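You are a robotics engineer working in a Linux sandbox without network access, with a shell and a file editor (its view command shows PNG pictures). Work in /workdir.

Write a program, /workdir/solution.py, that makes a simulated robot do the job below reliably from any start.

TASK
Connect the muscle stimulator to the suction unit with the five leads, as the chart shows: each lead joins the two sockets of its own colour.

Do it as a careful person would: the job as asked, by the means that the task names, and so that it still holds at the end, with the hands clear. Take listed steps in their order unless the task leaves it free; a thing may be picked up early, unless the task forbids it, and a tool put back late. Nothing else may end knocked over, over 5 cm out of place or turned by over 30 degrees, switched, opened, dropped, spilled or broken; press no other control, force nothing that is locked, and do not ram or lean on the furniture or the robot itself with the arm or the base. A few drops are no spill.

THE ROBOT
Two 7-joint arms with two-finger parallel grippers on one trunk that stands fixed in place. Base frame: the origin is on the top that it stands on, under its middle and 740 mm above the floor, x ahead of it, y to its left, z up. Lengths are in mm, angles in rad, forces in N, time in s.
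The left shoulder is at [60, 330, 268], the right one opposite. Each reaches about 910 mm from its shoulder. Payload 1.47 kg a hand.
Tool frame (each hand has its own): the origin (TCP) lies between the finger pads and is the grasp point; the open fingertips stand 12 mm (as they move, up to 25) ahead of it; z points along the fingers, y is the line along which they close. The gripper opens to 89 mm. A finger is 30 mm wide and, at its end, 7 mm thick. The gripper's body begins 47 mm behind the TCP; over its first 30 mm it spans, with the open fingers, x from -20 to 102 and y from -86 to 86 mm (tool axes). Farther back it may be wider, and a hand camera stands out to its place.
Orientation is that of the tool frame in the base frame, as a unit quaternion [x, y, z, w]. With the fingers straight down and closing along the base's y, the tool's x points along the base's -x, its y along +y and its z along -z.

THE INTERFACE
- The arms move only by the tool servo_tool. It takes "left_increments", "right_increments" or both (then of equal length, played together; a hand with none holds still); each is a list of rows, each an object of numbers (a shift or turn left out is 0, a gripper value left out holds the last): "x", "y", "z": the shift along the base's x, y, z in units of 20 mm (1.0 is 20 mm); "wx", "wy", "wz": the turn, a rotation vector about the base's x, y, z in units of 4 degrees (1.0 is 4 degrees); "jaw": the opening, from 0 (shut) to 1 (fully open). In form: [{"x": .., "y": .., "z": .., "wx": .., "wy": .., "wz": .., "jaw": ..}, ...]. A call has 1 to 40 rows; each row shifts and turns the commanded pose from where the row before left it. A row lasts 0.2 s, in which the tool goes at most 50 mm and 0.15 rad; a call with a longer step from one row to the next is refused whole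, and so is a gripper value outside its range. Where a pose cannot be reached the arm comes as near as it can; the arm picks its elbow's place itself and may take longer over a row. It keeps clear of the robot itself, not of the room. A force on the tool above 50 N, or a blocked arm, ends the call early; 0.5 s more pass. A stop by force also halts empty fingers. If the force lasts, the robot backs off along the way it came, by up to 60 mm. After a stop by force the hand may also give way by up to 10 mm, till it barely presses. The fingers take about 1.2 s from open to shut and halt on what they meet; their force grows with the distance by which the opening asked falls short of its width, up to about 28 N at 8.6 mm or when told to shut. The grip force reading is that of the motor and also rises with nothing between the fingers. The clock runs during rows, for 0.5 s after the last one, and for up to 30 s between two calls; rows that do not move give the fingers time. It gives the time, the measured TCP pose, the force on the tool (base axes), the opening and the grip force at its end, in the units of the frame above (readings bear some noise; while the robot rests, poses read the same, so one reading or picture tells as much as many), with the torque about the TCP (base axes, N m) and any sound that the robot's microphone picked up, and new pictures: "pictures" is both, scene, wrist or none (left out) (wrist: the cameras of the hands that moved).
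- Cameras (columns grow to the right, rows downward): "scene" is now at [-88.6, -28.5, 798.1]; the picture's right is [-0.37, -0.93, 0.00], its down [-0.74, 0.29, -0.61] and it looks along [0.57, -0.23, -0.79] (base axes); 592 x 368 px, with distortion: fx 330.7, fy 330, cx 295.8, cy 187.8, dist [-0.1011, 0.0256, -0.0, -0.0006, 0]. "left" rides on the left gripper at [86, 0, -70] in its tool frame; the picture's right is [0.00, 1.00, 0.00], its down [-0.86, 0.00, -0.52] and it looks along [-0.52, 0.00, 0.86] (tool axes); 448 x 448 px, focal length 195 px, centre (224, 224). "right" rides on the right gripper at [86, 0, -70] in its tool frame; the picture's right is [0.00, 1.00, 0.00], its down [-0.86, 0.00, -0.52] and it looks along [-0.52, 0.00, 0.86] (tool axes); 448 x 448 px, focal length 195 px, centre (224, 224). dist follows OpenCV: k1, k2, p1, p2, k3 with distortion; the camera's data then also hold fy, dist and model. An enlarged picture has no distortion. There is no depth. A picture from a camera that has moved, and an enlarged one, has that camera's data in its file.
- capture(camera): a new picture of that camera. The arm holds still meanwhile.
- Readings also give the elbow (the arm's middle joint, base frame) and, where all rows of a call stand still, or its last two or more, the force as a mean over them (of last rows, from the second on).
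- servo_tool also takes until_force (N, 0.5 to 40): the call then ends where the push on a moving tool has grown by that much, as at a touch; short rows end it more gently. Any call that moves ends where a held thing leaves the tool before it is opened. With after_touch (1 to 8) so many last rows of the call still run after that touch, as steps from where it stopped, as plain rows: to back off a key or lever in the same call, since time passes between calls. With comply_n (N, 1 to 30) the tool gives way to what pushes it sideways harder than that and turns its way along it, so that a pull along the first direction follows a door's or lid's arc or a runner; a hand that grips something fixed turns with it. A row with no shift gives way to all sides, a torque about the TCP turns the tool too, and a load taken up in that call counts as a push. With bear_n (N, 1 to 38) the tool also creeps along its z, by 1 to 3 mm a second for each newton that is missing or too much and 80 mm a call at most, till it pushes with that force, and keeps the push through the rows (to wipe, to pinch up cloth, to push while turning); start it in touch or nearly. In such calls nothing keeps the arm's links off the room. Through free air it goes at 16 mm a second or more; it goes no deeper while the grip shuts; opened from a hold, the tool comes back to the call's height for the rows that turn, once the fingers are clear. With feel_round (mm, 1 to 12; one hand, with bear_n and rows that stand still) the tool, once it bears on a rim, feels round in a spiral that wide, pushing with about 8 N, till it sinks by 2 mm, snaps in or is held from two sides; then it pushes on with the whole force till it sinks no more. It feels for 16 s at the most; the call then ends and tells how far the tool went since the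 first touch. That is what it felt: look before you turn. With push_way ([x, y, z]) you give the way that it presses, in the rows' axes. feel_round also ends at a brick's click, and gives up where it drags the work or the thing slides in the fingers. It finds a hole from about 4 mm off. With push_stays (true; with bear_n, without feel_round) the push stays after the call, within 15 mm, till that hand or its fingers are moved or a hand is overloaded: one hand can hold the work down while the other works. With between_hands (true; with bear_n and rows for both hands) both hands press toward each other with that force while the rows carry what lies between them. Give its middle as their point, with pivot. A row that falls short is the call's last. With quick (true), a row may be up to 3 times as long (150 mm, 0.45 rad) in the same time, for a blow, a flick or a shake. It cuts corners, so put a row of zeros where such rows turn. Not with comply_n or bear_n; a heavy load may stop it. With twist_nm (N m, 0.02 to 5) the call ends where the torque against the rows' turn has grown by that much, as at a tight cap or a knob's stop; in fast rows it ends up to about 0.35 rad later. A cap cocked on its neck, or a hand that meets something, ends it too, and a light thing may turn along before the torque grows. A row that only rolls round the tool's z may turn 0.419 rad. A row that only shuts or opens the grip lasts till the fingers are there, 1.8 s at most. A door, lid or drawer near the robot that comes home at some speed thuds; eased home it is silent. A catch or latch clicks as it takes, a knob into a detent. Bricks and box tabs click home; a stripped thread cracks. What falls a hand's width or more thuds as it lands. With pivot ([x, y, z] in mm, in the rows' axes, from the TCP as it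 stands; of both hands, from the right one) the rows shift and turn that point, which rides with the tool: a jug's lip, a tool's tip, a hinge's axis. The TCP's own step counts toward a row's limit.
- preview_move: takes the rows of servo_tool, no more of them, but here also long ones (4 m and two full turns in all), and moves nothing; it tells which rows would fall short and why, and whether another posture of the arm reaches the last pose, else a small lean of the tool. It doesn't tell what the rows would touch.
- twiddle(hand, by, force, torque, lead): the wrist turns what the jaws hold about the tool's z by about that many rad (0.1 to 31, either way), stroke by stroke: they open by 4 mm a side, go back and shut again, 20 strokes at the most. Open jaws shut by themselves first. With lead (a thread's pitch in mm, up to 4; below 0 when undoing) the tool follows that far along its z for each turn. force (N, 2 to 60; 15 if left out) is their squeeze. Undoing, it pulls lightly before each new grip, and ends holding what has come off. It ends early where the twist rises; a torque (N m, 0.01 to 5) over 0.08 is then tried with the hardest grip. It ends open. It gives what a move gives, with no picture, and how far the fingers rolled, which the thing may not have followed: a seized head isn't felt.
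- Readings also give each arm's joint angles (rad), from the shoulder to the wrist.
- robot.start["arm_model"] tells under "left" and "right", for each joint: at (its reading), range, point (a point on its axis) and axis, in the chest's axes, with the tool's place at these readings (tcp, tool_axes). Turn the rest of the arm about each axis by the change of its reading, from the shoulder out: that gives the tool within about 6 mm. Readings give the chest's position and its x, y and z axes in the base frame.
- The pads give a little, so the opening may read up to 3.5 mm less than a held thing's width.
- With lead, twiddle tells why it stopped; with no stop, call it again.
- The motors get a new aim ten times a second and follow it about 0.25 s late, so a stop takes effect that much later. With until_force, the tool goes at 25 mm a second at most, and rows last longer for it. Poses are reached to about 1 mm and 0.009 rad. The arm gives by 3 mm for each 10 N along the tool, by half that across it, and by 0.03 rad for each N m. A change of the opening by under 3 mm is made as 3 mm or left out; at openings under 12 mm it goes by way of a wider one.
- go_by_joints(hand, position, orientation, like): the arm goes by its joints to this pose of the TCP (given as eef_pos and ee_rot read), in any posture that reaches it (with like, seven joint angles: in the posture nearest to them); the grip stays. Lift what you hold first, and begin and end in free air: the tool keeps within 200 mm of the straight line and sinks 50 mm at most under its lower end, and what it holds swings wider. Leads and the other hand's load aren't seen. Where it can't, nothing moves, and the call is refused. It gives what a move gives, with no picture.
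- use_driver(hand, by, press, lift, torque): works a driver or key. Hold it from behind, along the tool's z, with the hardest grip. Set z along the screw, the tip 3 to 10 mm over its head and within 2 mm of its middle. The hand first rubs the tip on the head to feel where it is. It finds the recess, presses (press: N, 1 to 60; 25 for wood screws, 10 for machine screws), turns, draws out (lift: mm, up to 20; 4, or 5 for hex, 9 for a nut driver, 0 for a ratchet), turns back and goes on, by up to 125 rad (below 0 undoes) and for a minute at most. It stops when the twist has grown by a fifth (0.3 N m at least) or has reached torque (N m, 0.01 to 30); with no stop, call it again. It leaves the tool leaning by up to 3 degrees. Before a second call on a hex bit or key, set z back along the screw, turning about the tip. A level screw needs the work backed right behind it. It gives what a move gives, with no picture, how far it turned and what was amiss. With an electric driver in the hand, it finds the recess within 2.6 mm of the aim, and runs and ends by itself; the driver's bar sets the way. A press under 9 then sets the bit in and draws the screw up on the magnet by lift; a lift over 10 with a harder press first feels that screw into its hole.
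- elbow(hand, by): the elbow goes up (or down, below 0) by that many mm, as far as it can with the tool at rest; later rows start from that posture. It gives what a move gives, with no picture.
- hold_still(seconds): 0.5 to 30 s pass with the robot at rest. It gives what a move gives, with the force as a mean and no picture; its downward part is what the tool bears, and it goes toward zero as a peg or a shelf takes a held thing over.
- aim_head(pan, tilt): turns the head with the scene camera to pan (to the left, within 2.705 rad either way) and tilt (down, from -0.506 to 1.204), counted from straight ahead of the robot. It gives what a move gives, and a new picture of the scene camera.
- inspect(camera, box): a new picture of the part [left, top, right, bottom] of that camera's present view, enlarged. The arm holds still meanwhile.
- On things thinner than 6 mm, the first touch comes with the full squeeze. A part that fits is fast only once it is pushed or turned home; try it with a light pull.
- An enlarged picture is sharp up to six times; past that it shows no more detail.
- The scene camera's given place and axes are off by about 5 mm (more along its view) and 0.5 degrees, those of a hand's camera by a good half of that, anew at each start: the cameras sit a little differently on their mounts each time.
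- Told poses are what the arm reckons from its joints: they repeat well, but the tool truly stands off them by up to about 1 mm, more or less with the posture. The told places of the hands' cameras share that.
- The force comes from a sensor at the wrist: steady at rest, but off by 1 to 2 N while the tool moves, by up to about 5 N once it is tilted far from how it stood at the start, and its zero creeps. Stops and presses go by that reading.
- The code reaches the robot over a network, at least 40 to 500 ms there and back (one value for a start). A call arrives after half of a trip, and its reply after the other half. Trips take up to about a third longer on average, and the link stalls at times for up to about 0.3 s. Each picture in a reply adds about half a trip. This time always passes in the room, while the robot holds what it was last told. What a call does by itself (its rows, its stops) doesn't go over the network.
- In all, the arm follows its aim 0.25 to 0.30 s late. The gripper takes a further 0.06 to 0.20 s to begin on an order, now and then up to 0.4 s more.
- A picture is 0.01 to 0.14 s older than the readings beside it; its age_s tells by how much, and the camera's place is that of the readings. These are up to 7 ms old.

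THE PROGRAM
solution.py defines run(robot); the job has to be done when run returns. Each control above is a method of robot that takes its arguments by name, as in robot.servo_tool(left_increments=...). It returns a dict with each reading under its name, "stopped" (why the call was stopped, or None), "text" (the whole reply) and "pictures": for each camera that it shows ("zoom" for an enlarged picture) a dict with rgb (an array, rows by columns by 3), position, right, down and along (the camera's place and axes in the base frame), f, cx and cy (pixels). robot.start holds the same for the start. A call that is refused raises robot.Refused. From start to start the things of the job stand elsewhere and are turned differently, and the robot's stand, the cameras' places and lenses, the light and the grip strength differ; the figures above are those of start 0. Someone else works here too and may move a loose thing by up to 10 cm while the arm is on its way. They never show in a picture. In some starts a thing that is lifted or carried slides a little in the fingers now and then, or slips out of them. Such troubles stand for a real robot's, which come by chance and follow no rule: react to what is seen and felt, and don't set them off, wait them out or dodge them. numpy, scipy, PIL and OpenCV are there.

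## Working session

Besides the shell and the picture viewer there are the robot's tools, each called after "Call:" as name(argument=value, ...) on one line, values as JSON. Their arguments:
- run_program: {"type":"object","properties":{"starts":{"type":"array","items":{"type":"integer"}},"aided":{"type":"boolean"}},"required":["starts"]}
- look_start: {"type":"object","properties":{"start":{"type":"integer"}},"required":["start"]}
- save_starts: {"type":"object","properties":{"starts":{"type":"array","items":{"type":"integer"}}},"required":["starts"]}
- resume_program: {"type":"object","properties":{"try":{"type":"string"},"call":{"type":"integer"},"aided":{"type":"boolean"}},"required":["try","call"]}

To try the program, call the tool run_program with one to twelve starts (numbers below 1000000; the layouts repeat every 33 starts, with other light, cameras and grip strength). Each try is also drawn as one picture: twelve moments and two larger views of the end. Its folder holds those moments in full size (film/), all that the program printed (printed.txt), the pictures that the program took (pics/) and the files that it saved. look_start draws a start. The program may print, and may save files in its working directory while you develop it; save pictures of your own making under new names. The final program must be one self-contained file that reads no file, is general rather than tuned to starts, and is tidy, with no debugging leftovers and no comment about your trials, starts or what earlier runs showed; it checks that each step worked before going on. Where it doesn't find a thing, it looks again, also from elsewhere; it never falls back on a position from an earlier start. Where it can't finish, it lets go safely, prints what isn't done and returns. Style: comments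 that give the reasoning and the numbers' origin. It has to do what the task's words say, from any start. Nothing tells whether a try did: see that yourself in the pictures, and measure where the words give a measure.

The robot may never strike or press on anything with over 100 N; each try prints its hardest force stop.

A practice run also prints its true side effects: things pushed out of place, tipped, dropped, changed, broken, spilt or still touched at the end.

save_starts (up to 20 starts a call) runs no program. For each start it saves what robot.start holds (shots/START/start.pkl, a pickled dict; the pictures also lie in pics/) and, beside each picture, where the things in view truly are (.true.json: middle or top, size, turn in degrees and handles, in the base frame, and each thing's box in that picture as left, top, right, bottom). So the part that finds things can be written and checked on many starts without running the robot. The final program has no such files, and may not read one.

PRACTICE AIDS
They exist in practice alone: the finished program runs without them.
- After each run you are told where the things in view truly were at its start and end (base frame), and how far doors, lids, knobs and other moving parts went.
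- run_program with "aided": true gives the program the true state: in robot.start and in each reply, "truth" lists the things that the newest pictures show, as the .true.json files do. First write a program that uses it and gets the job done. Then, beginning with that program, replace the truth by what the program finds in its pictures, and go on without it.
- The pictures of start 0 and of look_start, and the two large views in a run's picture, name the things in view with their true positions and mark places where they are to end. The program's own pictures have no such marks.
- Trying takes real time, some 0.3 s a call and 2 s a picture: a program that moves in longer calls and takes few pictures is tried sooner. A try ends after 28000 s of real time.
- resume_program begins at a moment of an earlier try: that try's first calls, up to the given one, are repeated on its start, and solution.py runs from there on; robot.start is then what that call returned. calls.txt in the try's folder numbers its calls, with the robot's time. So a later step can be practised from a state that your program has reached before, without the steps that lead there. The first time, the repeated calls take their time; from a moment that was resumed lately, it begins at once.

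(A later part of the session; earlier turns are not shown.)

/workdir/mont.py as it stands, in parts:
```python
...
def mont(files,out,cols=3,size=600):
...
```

```bash
cd /workdir && ls && cat base.py && cat kin.py && cat solution.py && cat lay.py | head -50 && cat mont.py && ls runs
```

```text
base.py
kin.py
lay.py
m1.py
m2.py
m3.py
mont.py
pics
runs
sheet.py
shots
solution.py
start0
v
import numpy as np, cv2, pickle
from scipy.spatial.transform import Rotation as Rot
UP=np.array([0,0,1.])
def unit(v): v=np.asarray(v,float); return v/np.linalg.norm(v)
def head(az): return np.array([np.cos(az),np.sin(az),0.])
def tool_R(az,tilt):
    a=head(az); x=-np.cos(tilt)*a-np.sin(tilt)*UP; z=np.sin(tilt)*a-np.cos(tilt)*UP
    return np.column_stack([x,np.cross(z,x),z])
class Arm:
    def __init__(s,robot,side='right'):
        s.robot=robot; s.side=side; s.last=robot.start; s.cp=s.p; s.cR=s.R
    @property
    def p(s): return np.array(s.last[s.side+'_eef_pos'],float)
    @property
    def R(s): return Rot.from_quat(s.last[s.side+'_ee_rot']).as_matrix()
    @property
    def F(s): return np.array(s.last[s.side+'_contact_force'],float)
    def rows(s,p,R,step=35,turn=0.12,jaw=None):
        d=np.asarray(p,float)-s.cp; w=Rot.from_matrix(R@s.cR.T).as_rotvec()
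        n=int(max(1,np.ceil(np.linalg.norm(d)/step),np.ceil(np.linalg.norm(w)/turn)))
        r=dict(zip(['x','y','z','wx','wy','wz'],map(float,np.r_[d/n/20,np.degrees(w)/n/4])))
        if jaw is not None: r['jaw']=jaw/89.
        return [dict(r) for _ in range(n)]
    def run(s,rows,**k):
        s.last=s.robot.servo_tool(**{s.side+'_increments':rows},**k); return s.last
    def go(s,p,R=None,step=35,turn=0.12,jaw=None,**k):
        R=s.cR if R is None else R; p=np.asarray(p,float)
        r=s.run(s.rows(p,R,step,turn,jaw),**k)
        if r['stopped']:
            if 'line' in r['stopped'] and np.linalg.norm(p-s.cp)>0:
                d=unit(p-s.cp); s.cp=s.cp+d*((s.p-s.cp)@d)
            else: s.cp=s.p; s.cR=s.R
        elif np.linalg.norm(s.p-p)>12: s.cp=s.p; s.cR=s.R; raise RuntimeError('short %s'%(s.p-p))
        else: s.cp=p; s.cR=R
        print('go','err',np.round(s.p-p,1),np.round(np.degrees(Rot.from_matrix(s.R@R.T).as_rotvec()),2),'F',r[s.side+'_contact_force'],'w',r[s.side+'_width'],(r['stopped'] or '')[:70],'t',r['t'],[l for l in r['text'].split('\n') if not l.startswith(('left','right_','right j','t:','chest','head','stop'))])
        return r
def grip_R(az,tilt,roll=0.):
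    return Rot.from_rotvec(head(az)*roll).as_matrix()@tool_R(az,tilt)
from base import *
class Kin:
    def __init__(s,start,side):
        m=start['arm_model'][side]; s.at=np.array(m['at']); s.lim=np.array(m['range'])
        c=np.array(start['chest position'])
        s.pt=np.array(m['point'])+c; s.ax=np.array([unit(a) for a in m['axis']]); s.tcp=np.array(m['tcp'])+c; s.R0=np.array(m['tool_axes']).T
    def fk(s,q):
        R=np.eye(3); t=np.zeros(3); P=[];Ax=[]
        for p,a,d in zip(s.pt,s.ax,q-s.at):
            P.append(R@p+t); Ax.append(R@a)
            r=cv2.Rodrigues(a*d)[0]
            t=R@(p-r@p)+t; R=R@r
        return R@s.tcp+t,R@s.R0,np.array(P),np.array(Ax)
    def ik(s,q,p,R,it=200):
        q=np.array(q,float)
        for i in range(it):
            tp,tR,P,Ax=s.fk(q)
            e=np.r_[(p-tp)/200,Rot.from_matrix(R@tR.T).as_rotvec()]
            n=np.linalg.norm(e)
            if n<1e-3: break
            J=np.vstack([np.cross(Ax,tp-P).T/200,Ax.T])
            q=q+J.T@np.linalg.solve(J@J.T+1e-3*np.eye(6),e*min(1,0.1/n))
        return q,n
import numpy as np, cv2, pickle
from scipy.spatial.transform import Rotation as Rot
UP=np.array([0,0,1.])
def unit(v): v=np.asarray(v,float); return v/np.linalg.norm(v)
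def head(az): return np.array([np.cos(az),np.sin(az),0.])
def tool_R(az,tilt):
    a=head(az); x=-np.cos(tilt)*a-np.sin(tilt)*UP; z=np.sin(tilt)*a-np.cos(tilt)*UP
    return np.column_stack([x,np.cross(z,x),z])
class Arm:
    def __init__(s,robot,side='right'):
        s.robot=robot; s.side=side; s.last=robot.start; s.cp=s.p; s.cR=s.R
    @property
    def p(s): return np.array(s.last[s.side+'_eef_pos'],float)
    @property
    def R(s): return Rot.from_quat(s.last[s.side+'_ee_rot']).as_matrix()
    @property
    def F(s): return np.array(s.last[s.side+'_contact_force'],float)
    def rows(s,p,R,step=35,turn=0.12,jaw=None):
        d=np.asarray(p,float)-s.cp; w=Rot.from_matrix(R@s.cR.T).as_rotvec()
        n=int(max(1,np.ceil(np.linalg.norm(d)/step),np.ceil(np.linalg.norm(w)/turn)))
        r=dict(zip(['x','y','z','wx','wy','wz'],map(float,np.r_[d/n/20,np.degrees(w)/n/4])))
        if jaw is not None: r['jaw']=jaw/89.
        return [dict(r) for _ in range(n)]
    def run(s,rows,**k):
        s.last=s.robot.servo_tool(**{s.side+'_increments':rows},**k); return s.last
    def go(s,p,R=None,step=35,turn=0.12,jaw=None,**k):
        R=s.cR if R is None else R; p=np.asarray(p,float)
        r=s.run(s.rows(p,R,step,turn,jaw),**k)
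        if r['stopped']:
            if 'line' in r['stopped'] and np.linalg.norm(p-s.cp)>0:
                d=unit(p-s.cp); s.cp=s.cp+d*((s.p-s.cp)@d)
            else: s.cp=s.p; s.cR=s.R
        elif np.linalg.norm(s.p-p)>12: s.cp=s.p; s.cR=s.R; raise RuntimeError('short %s'%(s.p-p))
        else: s.cp=p; s.cR=R
        print('go','err',np.round(s.p-p,1),np.round(np.degrees(Rot.from_matrix(s.R@R.T).as_rotvec()),2),'F',r[s.side+'_contact_force'],'w',r[s.side+'_width'],(r['stopped'] or '')[:70],'t',r['t'],[l for l in r['text'].split('\n') if not l.startswith(('left','right_','right j','t:','chest','head','stop'))])
        return r
def grip_R(az,tilt,roll=0.):
    return Rot.from_rotvec(head(az)*roll).as_matrix()@tool_R(az,tilt)

LAY=[(472, -207, 7.8), (417, -326, -8.8), (436, -321, -7.4), (452, -342, 0.0), (459, -161, 12.5), (417, -386, -7.4), (527, -270, 14.4), (471, -194, 12.1), (473, -298, 10.2), (454, -219, 12.9), (483, -165, 6.5), (503, -228, 12.0), (481, -215, 13.9), (427, -307, -5.5), (418, -306, -9.2), (483, -242, 7.4), (489, -189, 8.3), (473, -194, 14.9), (470, -263, 2.7), (411, -213, 1.4), (494, -218, 4.6), (477, -272, 5.1), (462, -219, 10.7), (446, -221, 1.4), (462, -188, 12.9), (475, -305, 8.3), (491, -250, 7.4), (424, -285, 0.9), (460, -142, 9.7), (583, -293, 35.2), (496, -253, 10.1), (469, -167, 8.3), (486, -111, 15.3)]

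def run(robot):
    import io, contextlib
    A=Arm(robot); L=Arm(robot,'left')
    out={}
    def snap(name,box):
        r=robot.inspect(camera='right',box=box); p=r['pictures']['zoom']
        out[name]=dict(pic=p,p=A.p,R=A.R,w=A.last['right_width'],truth=r['truth'],q=A.last['right_joint angles'])
    def go(*a,**k):
        with contextlib.redirect_stdout(io.StringIO()): A.go(*a,**k)
        A.run([{}]); print(A.last['right_joint angles'],np.round(A.p-A.cp,1))
    L.go(L.cp*[1,1,0]+400*UP,jaw=0)
    go([470,-450,400],tool_R(np.radians(95),np.radians(15)))
    snap('survey',[92,0,356,264])
    T={}
    for t in robot.start['truth']+out['survey']['truth']: T[t['name']]=np.array(t['centre'][:2])
    m=(T['green lead']+T['blue lead'])/2; V=unit(np.r_[T['green lead']-T['blue lead'],0]); yaw=np.arctan2(V[1],V[0])-np.pi/2
    U=head(yaw); O=np.r_[m,0]+60*V
    B=lambda u,v,z:O+u*U+v*V+z*UP
    out['frame']=(O,yaw)
    go(B(0,-100,130),tool_R(yaw+np.pi/2,0)); snap('fingers',[99,198,349,448]); snap('tipL',[90,235,170,315])
    go(B(-130,-15,145),tool_R(yaw+np.pi/2,np.radians(20)),jaw=22); snap('panelA',[104,90,344,330])
    go(B(-120,-40,200),tool_R(yaw+np.pi/2,0)); snap('overA',[74,0,374,300])
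    go(B(-200,-60,110),tool_R(yaw+np.pi,np.radians(20))); snap('pickA',[144,100,304,260])
    go(B(120,-40,200),tool_R(yaw+np.pi/2,0)); snap('overB',[74,0,374,300])
    go(B(130,-15,145),tool_R(yaw+np.pi/2,np.radians(20))); snap('panelB',[104,90,344,330])
    go(B(215,-60,110),tool_R(yaw,np.radians(12))); snap('pickB',[144,80,304,240])
    pickle.dump(out,open('out.pkl','wb'))
import json, numpy as np
L=[]
for i in range(33):
    T={}
    for c in ['scene','left','right']:
        for t in json.load(open(f'shots/{i}/pics/000_{c}.true.json'))['things']:
            T[(t['name'],tuple(t['centre']))]=t
    ls={t['name']:np.array(t['centre'][:2]) for t in T.values() if 'lead' in t['name']}
    V=ls['green lead']-ls['blue lead']; yaw=np.arctan2(V[1],V[0])-np.pi/2
    m=np.mean(list(ls.values()),0); V=np.array([-np.sin(yaw),np.cos(yaw)])
    O=m+60*V
    ch=[(t['centre'],t['yaw']) for t in T.values() if 'chart' in t['name']]
    L.append((round(O[0]),round(O[1]),round(np.degrees(yaw),1)))
    if __name__=='__main__':
        U=np.array([V[1],-V[0]]); S=np.array([60,-330])
        print(i,L[-1],'near',[round(np.linalg.norm(O-224*U+v*V-S)) for v in (2,-29,-60,-91,-122)],'far',[round(np.linalg.norm(O+224*U+v*V-S)) for v in (2,-122)],'redsock',round(np.linalg.norm(O-220*U+10*V-S)), 'chart',[(round((np.array(c[0][:2])-O)@U),round((np.array(c[0][:2])-O)@V),round(c[1]-np.degrees(yaw))) for c in ch])
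import sys, numpy as np, cv2
def mont(files,out,cols=3,size=600):
    ims=[]
    for f in files:
        im=cv2.imread(f) if isinstance(f,str) else f
        s=size/max(im.shape[:2]); im=cv2.resize(im,None,fx=s,fy=s,interpolation=cv2.INTER_AREA if s<1 else cv2.INTER_CUBIC)
        c=np.zeros((size,size,3),np.uint8); c[:im.shape[0],:im.shape[1]]=im[:size,:size]
        if isinstance(f,str): cv2.putText(c,f.split('/')[-1],(4,16),0,0.5,(0,0,255),1)
        ims.append(c)
    while len(ims)%cols: ims.append(np.zeros_like(ims[0]))
    cv2.imwrite(out,np.vstack([np.hstack(ims[i:i+cols]) for i in range(0,len(ims),cols)]))
if __name__=='__main__':
    mont(sys.argv[4:],sys.argv[1],int(sys.argv[2]),int(sys.argv[3]))
002_start1
004_start0
005_start0
006_start0
007_start0
008_start0
009_start0
010_start0
011_start0
012_start1
012_start12
012_start29
012_start32
012_start40
012_start5
```

```bash
cd /workdir && cat > m4.py <<'E'
import pickle, numpy as np, cv2, sys
from mont import mont
for s in [1,5,12,29,40]:
    o=pickle.load(open(f'runs/012_start{s}/out.pkl','rb'))
    ims=[]
    for k in ['survey','fingers','tipL','panelA','overA','pickA','overB','panelB','pickB']:
        im=cv2.cvtColor(o[k]['pic']['rgb'],cv2.COLOR_RGB2BGR).copy()
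        cv2.putText(im,k,(4,16),0,0.5,(0,0,255),1)
        ims.append(im)
    mont(ims,f'v/d12_{s}.png',3,448)
print({k:(v if k!='rgb' else v.shape) for k,v in o['survey']['pic'].items()})
print(o['survey']['truth'])
E
python3 m4.py
```

```text
{'position': array([ 479.1, -551.5,  444.1]), 'right': array([-0.9963, -0.086 , -0.0015]), 'down': array([-0.0607,  0.6902,  0.7211]), 'along': array([-0.061 ,  0.7185, -0.6929]), 'f': 331.4, 'cx': 224.0, 'cy': 380.1, 'age_s': 0.03, 'rgb': (448, 448, 3)}
[{'name': 'red lead', 'centre': [490.0, -283.0, 13.0], 'corners': [[288.0, -325.0, 17.0], [693.0, -240.0, 17.0], [693.0, -240.0, 17.0], [288.0, -325.0, 17.0]], 'top_z': 17.0}, {'name': 'red plug', 'centre': [267.0, -330.0, 17.0], 'size': [14.0, 14.0, 48.0], 'yaw': 102.0, 'tilt': 90, 'foot_top_z': [10.0, 24.0]}, {'name': 'red plug', 'centre': [714.0, -236.0, 17.0], 'size': [14.0, 14.0, 48.0], 'yaw': 102.0, 'tilt': 90, 'foot_top_z': [10.0, 24.0]}, {'name': 'yellow lead', 'centre': [477.0, -222.0, 13.0], 'corners': [[275.0, -265.0, 17.0], [680.0, -180.0, 17.0], [680.0, -180.0, 17.0], [275.0, -265.0, 17.0]], 'top_z': 17.0}, {'name': 'yellow plug', 'centre': [254.0, -269.0, 17.0], 'size': [14.0, 14.0, 48.0], 'yaw': 102.0, 'tilt': 90, 'foot_top_z': [10.0, 24.0]}, {'name': 'yellow plug', 'centre': [702.0, -175.0, 17.0], 'size': [14.0, 14.0, 48.0], 'yaw': -79.0, 'tilt': 90, 'foot_top_z': [10.0, 24.0]}, {'name': 'blue lead', 'centre': [497.0, -313.0, 13.0], 'corners': [[294.0, -355.0, 17.0], [699.0, -271.0, 17.0], [699.0, -271.0, 17.0], [294.0, -355.0, 17.0]], 'top_z': 17.0}, {'name': 'blue plug', 'centre': [273.0, -360.0, 17.0], 'size': [14.0, 14.0, 48.0], 'yaw': -83.0, 'tilt': 90, 'foot_top_z': [10.0, 24.0]}, {'name': 'blue plug', 'centre': [721.0, -266.0, 17.0], 'size': [14.0, 14.0, 48.0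], 'yaw': -79.0, 'tilt': 90, 'foot_top_z': [10.0, 24.0]}, {'name': 'green lead', 'centre': [471.0, -192.0, 13.0], 'corners': [[269.0, -234.0, 17.0], [674.0, -149.0, 17.0], [674.0, -149.0, 17.0], [269.0, -234.0, 17.0]], 'top_z': 17.0}, {'name': 'green plug', 'centre': [248.0, -239.0, 17.0], 'size': [14.0, 14.0, 48.0], 'yaw': 102.0, 'tilt': 90, 'foot_top_z': [10.0, 24.0]}, {'name': 'green plug', 'centre': [695.0, -145.0, 17.0], 'size': [14.0, 14.0, 48.0], 'yaw': -78.0, 'tilt': 90, 'foot_top_z': [10.0, 24.0]}, {'name': 'black lead', 'centre': [484.0, -252.0, 13.0], 'corners': [[282.0, -295.0, 17.0], [687.0, -210.0, 17.0], [687.0, -210.0, 17.0], [282.0, -295.0, 17.0]], 'top_z': 17.0}, {'name': 'black plug', 'centre': [260.0, -299.0, 17.0], 'size': [14.0, 14.0, 48.0], 'yaw': -110.0, 'tilt': 90, 'foot_top_z': [10.0, 24.0]}, {'name': 'black plug', 'centre': [708.0, -205.0, 17.0], 'size': [14.0, 14.0, 48.0], 'yaw': -80.0, 'tilt': 90, 'foot_top_z': [10.0, 24.0]}, {'name': 'wiring chart', 'centre': [439.0, 116.0, 133.0], 'size': [420.0, 193.0, 265.0], 'yaw': 25.0, 'tilt': 0, 'foot_top_z': [0.0, 265.0]}]
```

View /workdir/v/d12_1.png

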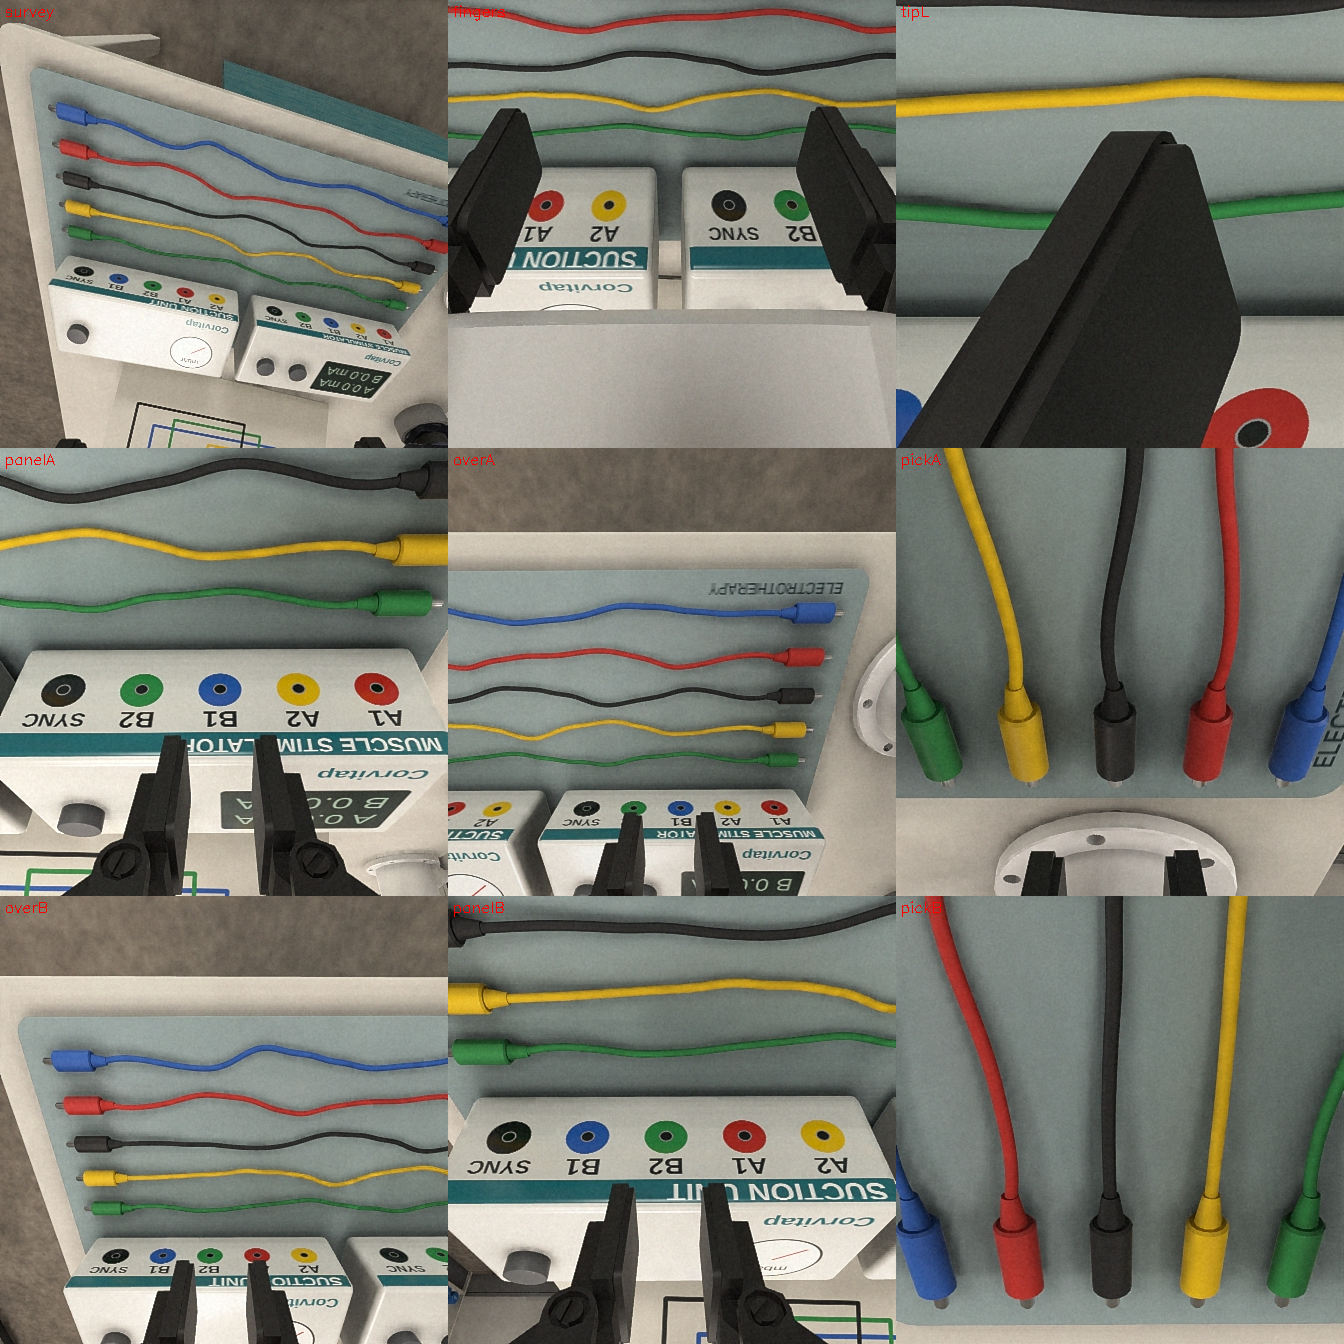

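View /workdir/v/d12_29.png

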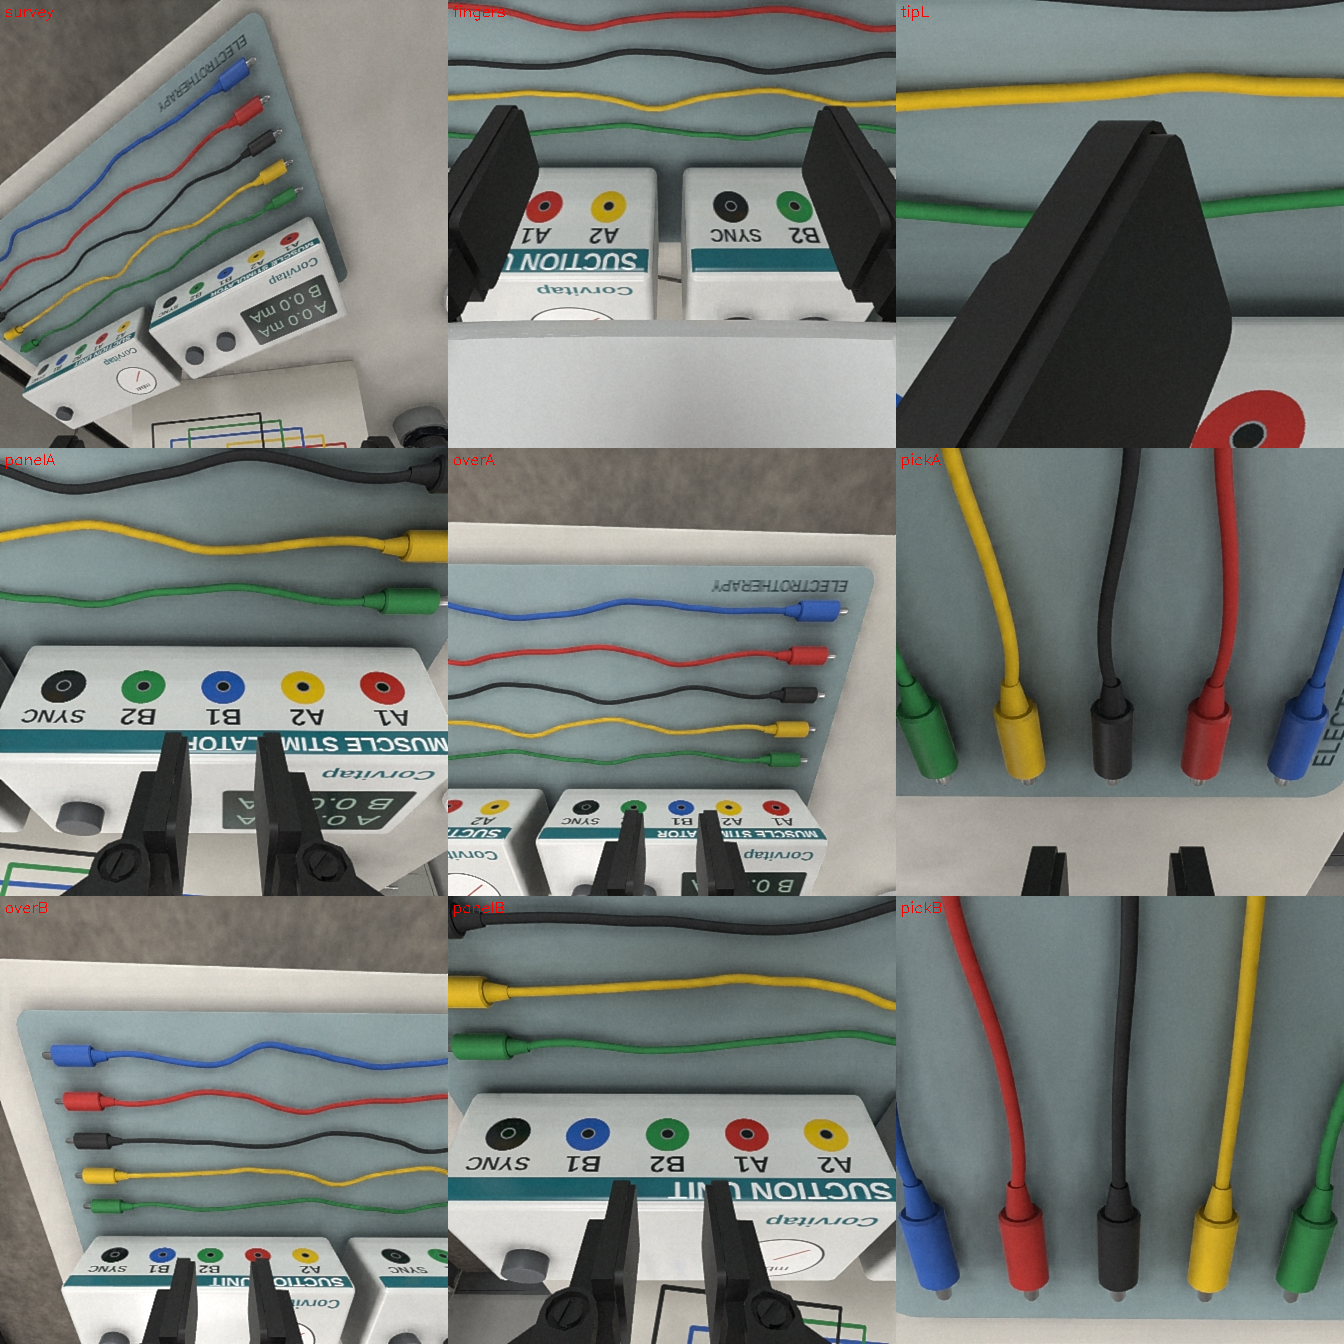

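View /workdir/v/d12_5.png

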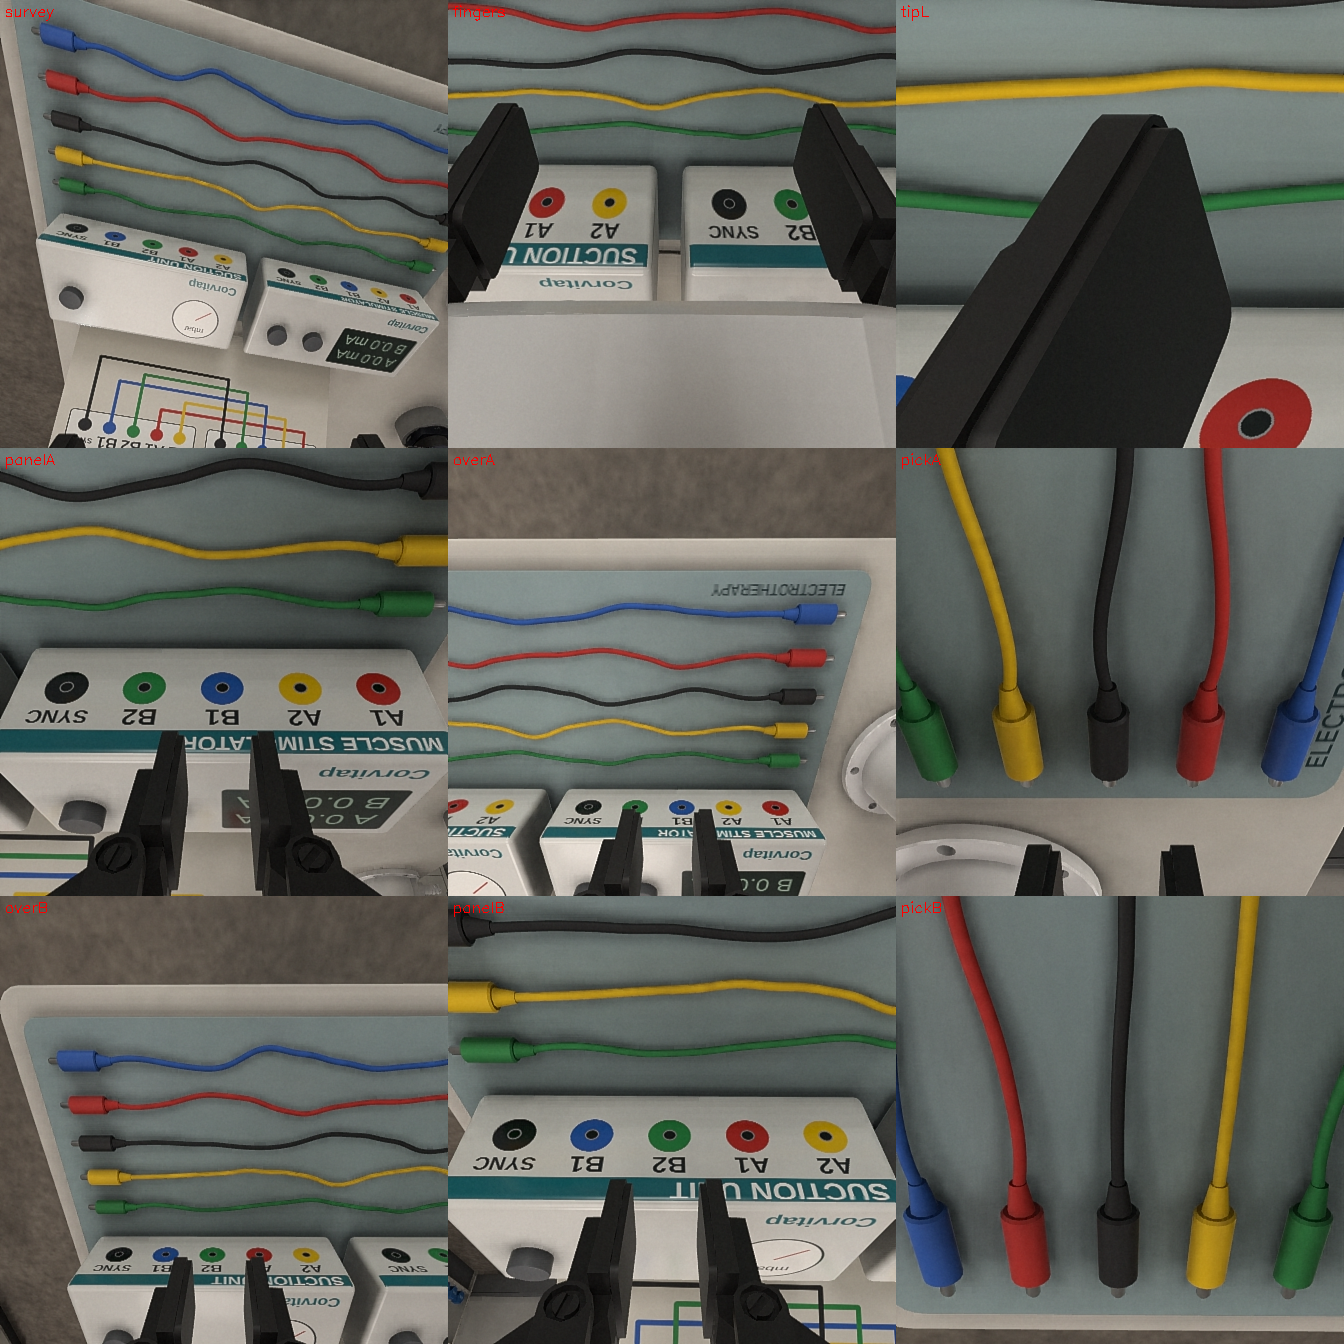

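```bash
cd /workdir && cat > m5.py <<'E'
import pickle, numpy as np, cv2
from mont import mont
np.set_printoptions(precision=2,suppress=True,linewidth=150)
s=pickle.load(open('shots/0/start.pkl','rb'))
m=s['arm_model']['right']
for k in m: print(k,np.array(m[k]))
for i in range(33):
    s=pickle.load(open(f'shots/{i}/start.pkl','rb')); print(i,s['right_eef_pos'],s['right_joint angles'],s['left_eef_pos'],s['left_joint angles'][6])
ims=[]
for r in ['009','010']:
    o=pickle.load(open(f'runs/{r}_start0/out.pkl','rb'))
    print(len(o),[list(x['pictures']) for x in o])
    for x in o:
        if 'zoom' in x['pictures']: ims.append(cv2.cvtColor(x['pictures']['zoom']['rgb'],cv2.COLOR_RGB2BGR))
mont(ims[:8],'v/inhand.png',4,400)
E
python3 m5.py
```

```text
at [-0.95 -0.41  0.27  2.03  0.11  1.51  2.43]
range [[-3.05  3.05]
 [-2.02  2.06]
 [-3.05  3.05]
 [-0.05  3.16]
 [-3.05  3.05]
 [-1.66  3.11]
 [-3.05  3.05]]
point [[  60.  -330.     0. ]
 [  60.  -330.     0. ]
 [  -8.3 -233.7  268.2]
 [  29.8 -263.5  288.6]
 [ 297.  -484.1  345.9]
 [ 297.  -484.1  345.9]
 [ 354.4 -533.9  248.8]]
axis [[ 0.    0.    1.  ]
 [ 0.82  0.58  0.  ]
 [-0.23  0.33  0.92]
 [ 0.65  0.76 -0.11]
 [ 0.75 -0.65 -0.06]
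 [ 0.66  0.76  0.  ]
 [-0.    0.   -1.  ]]
slides [False False False False False False False]
tcp [ 354.3 -533.8   99. ]
tool_axes [[-1.  0.  0.]
 [ 0.  1.  0.]
 [-0.  0. -1.]]
0 [354.4, -533.9, 367.0] [-0.953, -0.415, 0.267, 2.03, 0.106, 1.513, 2.428] [344.0, 405.1, 382.2] -2.496
1 [186.7, -710.0, 383.2] [-1.185, -0.248, -0.054, 1.854, -0.014, 1.534, 1.904] [390.4, -35.9, 333.0] -2.3
2 [68.1, -730.4, 381.3] [-1.482, -0.248, -0.058, 1.861, -0.014, 1.529, 1.604] [462.4, -19.9, 331.4] -2.407
3 [67.2, -730.5, 309.2] [-1.517, -0.267, -0.03, 2.084, -0.009, 1.325, 1.599] [454.8, -88.4, 293.7] -2.309
4 [411.8, -490.7, 309.1] [-1.051, -0.37, 0.524, 2.122, 0.187, 1.347, 2.543] [461.8, 28.7, 387.0] -2.478
5 [69.2, -730.1, 318.8] [-1.466, -0.267, -0.072, 2.056, -0.019, 1.354, 1.609] [316.8, -49.6, 395.0] -2.169
6 [401.6, -464.2, 284.4] [-1.026, -0.45, 0.545, 2.244, 0.236, 1.297, 2.55] [391.9, -6.7, 376.2] -2.349
7 [407.3, -404.4, 359.3] [-0.939, -0.501, 0.543, 2.056, 0.25, 1.525, 2.677] [462.3, 13.3, 311.1] -2.461
8 [68.8, -730.2, 377.0] [-1.473, -0.251, -0.065, 1.876, -0.016, 1.517, 1.606] [462.1, -17.7, 363.8] -2.416
9 [451.1, -476.3, 327.0] [-1.297, -0.321, 0.799, 1.974, 0.232, 1.4, 2.58] [447.9, 429.2, 313.2] 2.11
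10 [398.7, -409.8, 380.3] [-0.946, -0.508, 0.511, 2.005, 0.241, 1.588, 2.655] [461.7, 31.6, 365.3] -2.489
11 [378.6, -440.2, 390.4] [-1.005, -0.527, 0.468, 1.998, 0.229, 1.621, 2.56] [461.9, -28.7, 319.9] -2.377
12 [390.0, -406.8, 340.4] [-0.956, -0.574, 0.534, 2.157, 0.279, 1.496, 2.621] [446.4, 435.7, 326.2] 2.672
13 [186.5, -710.2, 303.0] [-1.222, -0.265, -0.024, 2.101, -0.007, 1.306, 1.897] [454.8, -84.6, 297.6] -2.311
14 [186.5, -709.9, 307.4] [-1.204, -0.267, -0.04, 2.089, -0.01, 1.319, 1.902] [383.9, -77.1, 354.3] -2.224
15 [385.7, -496.3, 337.3] [-1.119, -0.45, 0.508, 2.1, 0.215, 1.445, 2.459] [387.7, -56.7, 311.9] -2.26
16 [434.1, -330.1, 300.1] [1.201, -0.679, -0.902, 2.155, -0.518, 1.466, -2.658] [462.1, -21.5, 300.9] -2.405
17 [404.0, -497.9, 284.9] [-1.084, -0.386, 0.538, 2.201, 0.204, 1.281, 2.503] [462.1, -22.5, 285.0] -2.402
18 [419.7, -517.7, 319.0] [-1.147, -0.302, 0.572, 2.035, 0.166, 1.368, 2.513] [388.3, -51.7, 319.3] -2.271
19 [369.4, -523.6, 303.9] [-1.038, -0.424, 0.394, 2.201, 0.164, 1.339, 2.428] [389.7, -38.3, 332.4] -2.297
20 [382.8, -514.0, 340.9] [-1.094, -0.414, 0.459, 2.075, 0.182, 1.443, 2.447] [343.9, 405.0, 395.5] -2.41
21 [186.1, -710.3, 377.9] [-1.194, -0.25, -0.049, 1.871, -0.012, 1.52, 1.902] [390.0, -39.3, 296.6] -2.297
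22 [373.4, -391.2, 371.3] [-0.955, -0.634, 0.508, 2.103, 0.293, 1.607, 2.62] [462.9, -5.3, 374.4] -2.412
23 [358.2, -485.2, 379.5] [-1.045, -0.515, 0.403, 2.04, 0.194, 1.581, 2.454] [390.2, -33.9, 309.9] -2.304
24 [319.0, -435.4, 386.0] [-0.904, -0.693, 0.314, 2.145, 0.201, 1.663, 2.503] [462.3, -10.2, 357.4] -2.416
25 [67.9, -730.7, 330.1] [-1.464, -0.267, -0.073, 2.025, -0.019, 1.382, 1.609] [388.6, -48.6, 320.5] -2.283
26 [453.1, -478.0, 333.0] [-1.302, -0.309, 0.806, 1.946, 0.223, 1.415, 2.587] [462.0, -25.6, 311.2] -2.391
27 [459.2, -473.0, 350.7] [-1.306, -0.286, 0.82, 1.88, 0.209, 1.463, 2.613] [385.2, -69.4, 343.3] -2.238
28 [453.8, -448.1, 389.3] [-1.332, -0.344, 0.836, 1.791, 0.253, 1.587, 2.62] [461.9, 23.9, 374.0] -2.47
29 [423.5, -481.1, 292.3] [-1.251, -0.403, 0.726, 2.143, 0.272, 1.316, 2.505] [319.7, -26.0, 394.4] -2.201
30 [404.3, -447.9, 385.3] [-1.0, -0.433, 0.503, 1.948, 0.204, 1.581, 2.604] [388.9, -46.5, 329.6] -2.285
31 [318.8, -391.8, 387.4] [-0.927, -0.78, 0.391, 2.159, 0.274, 1.716, 2.539] [462.5, 1.0, 362.0] -2.424
32 [422.6, -303.0, 318.6] [1.389, -0.808, -0.899, 2.122, -0.602, 1.593, -2.482] [547.4, 34.0, 288.3] -2.463
18 [['right'], ['right'], ['right'], ['zoom'], ['right'], ['zoom'], ['right'], ['right'], ['zoom'], ['zoom'], ['zoom'], ['zoom'], ['zoom'], ['zoom'], ['right'], ['zoom'], ['right'], ['zoom']]
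10 [['left'], ['right'], ['right'], ['zoom'], ['right'], ['zoom'], ['right'], ['zoom'], ['zoom'], ['scene']]
```

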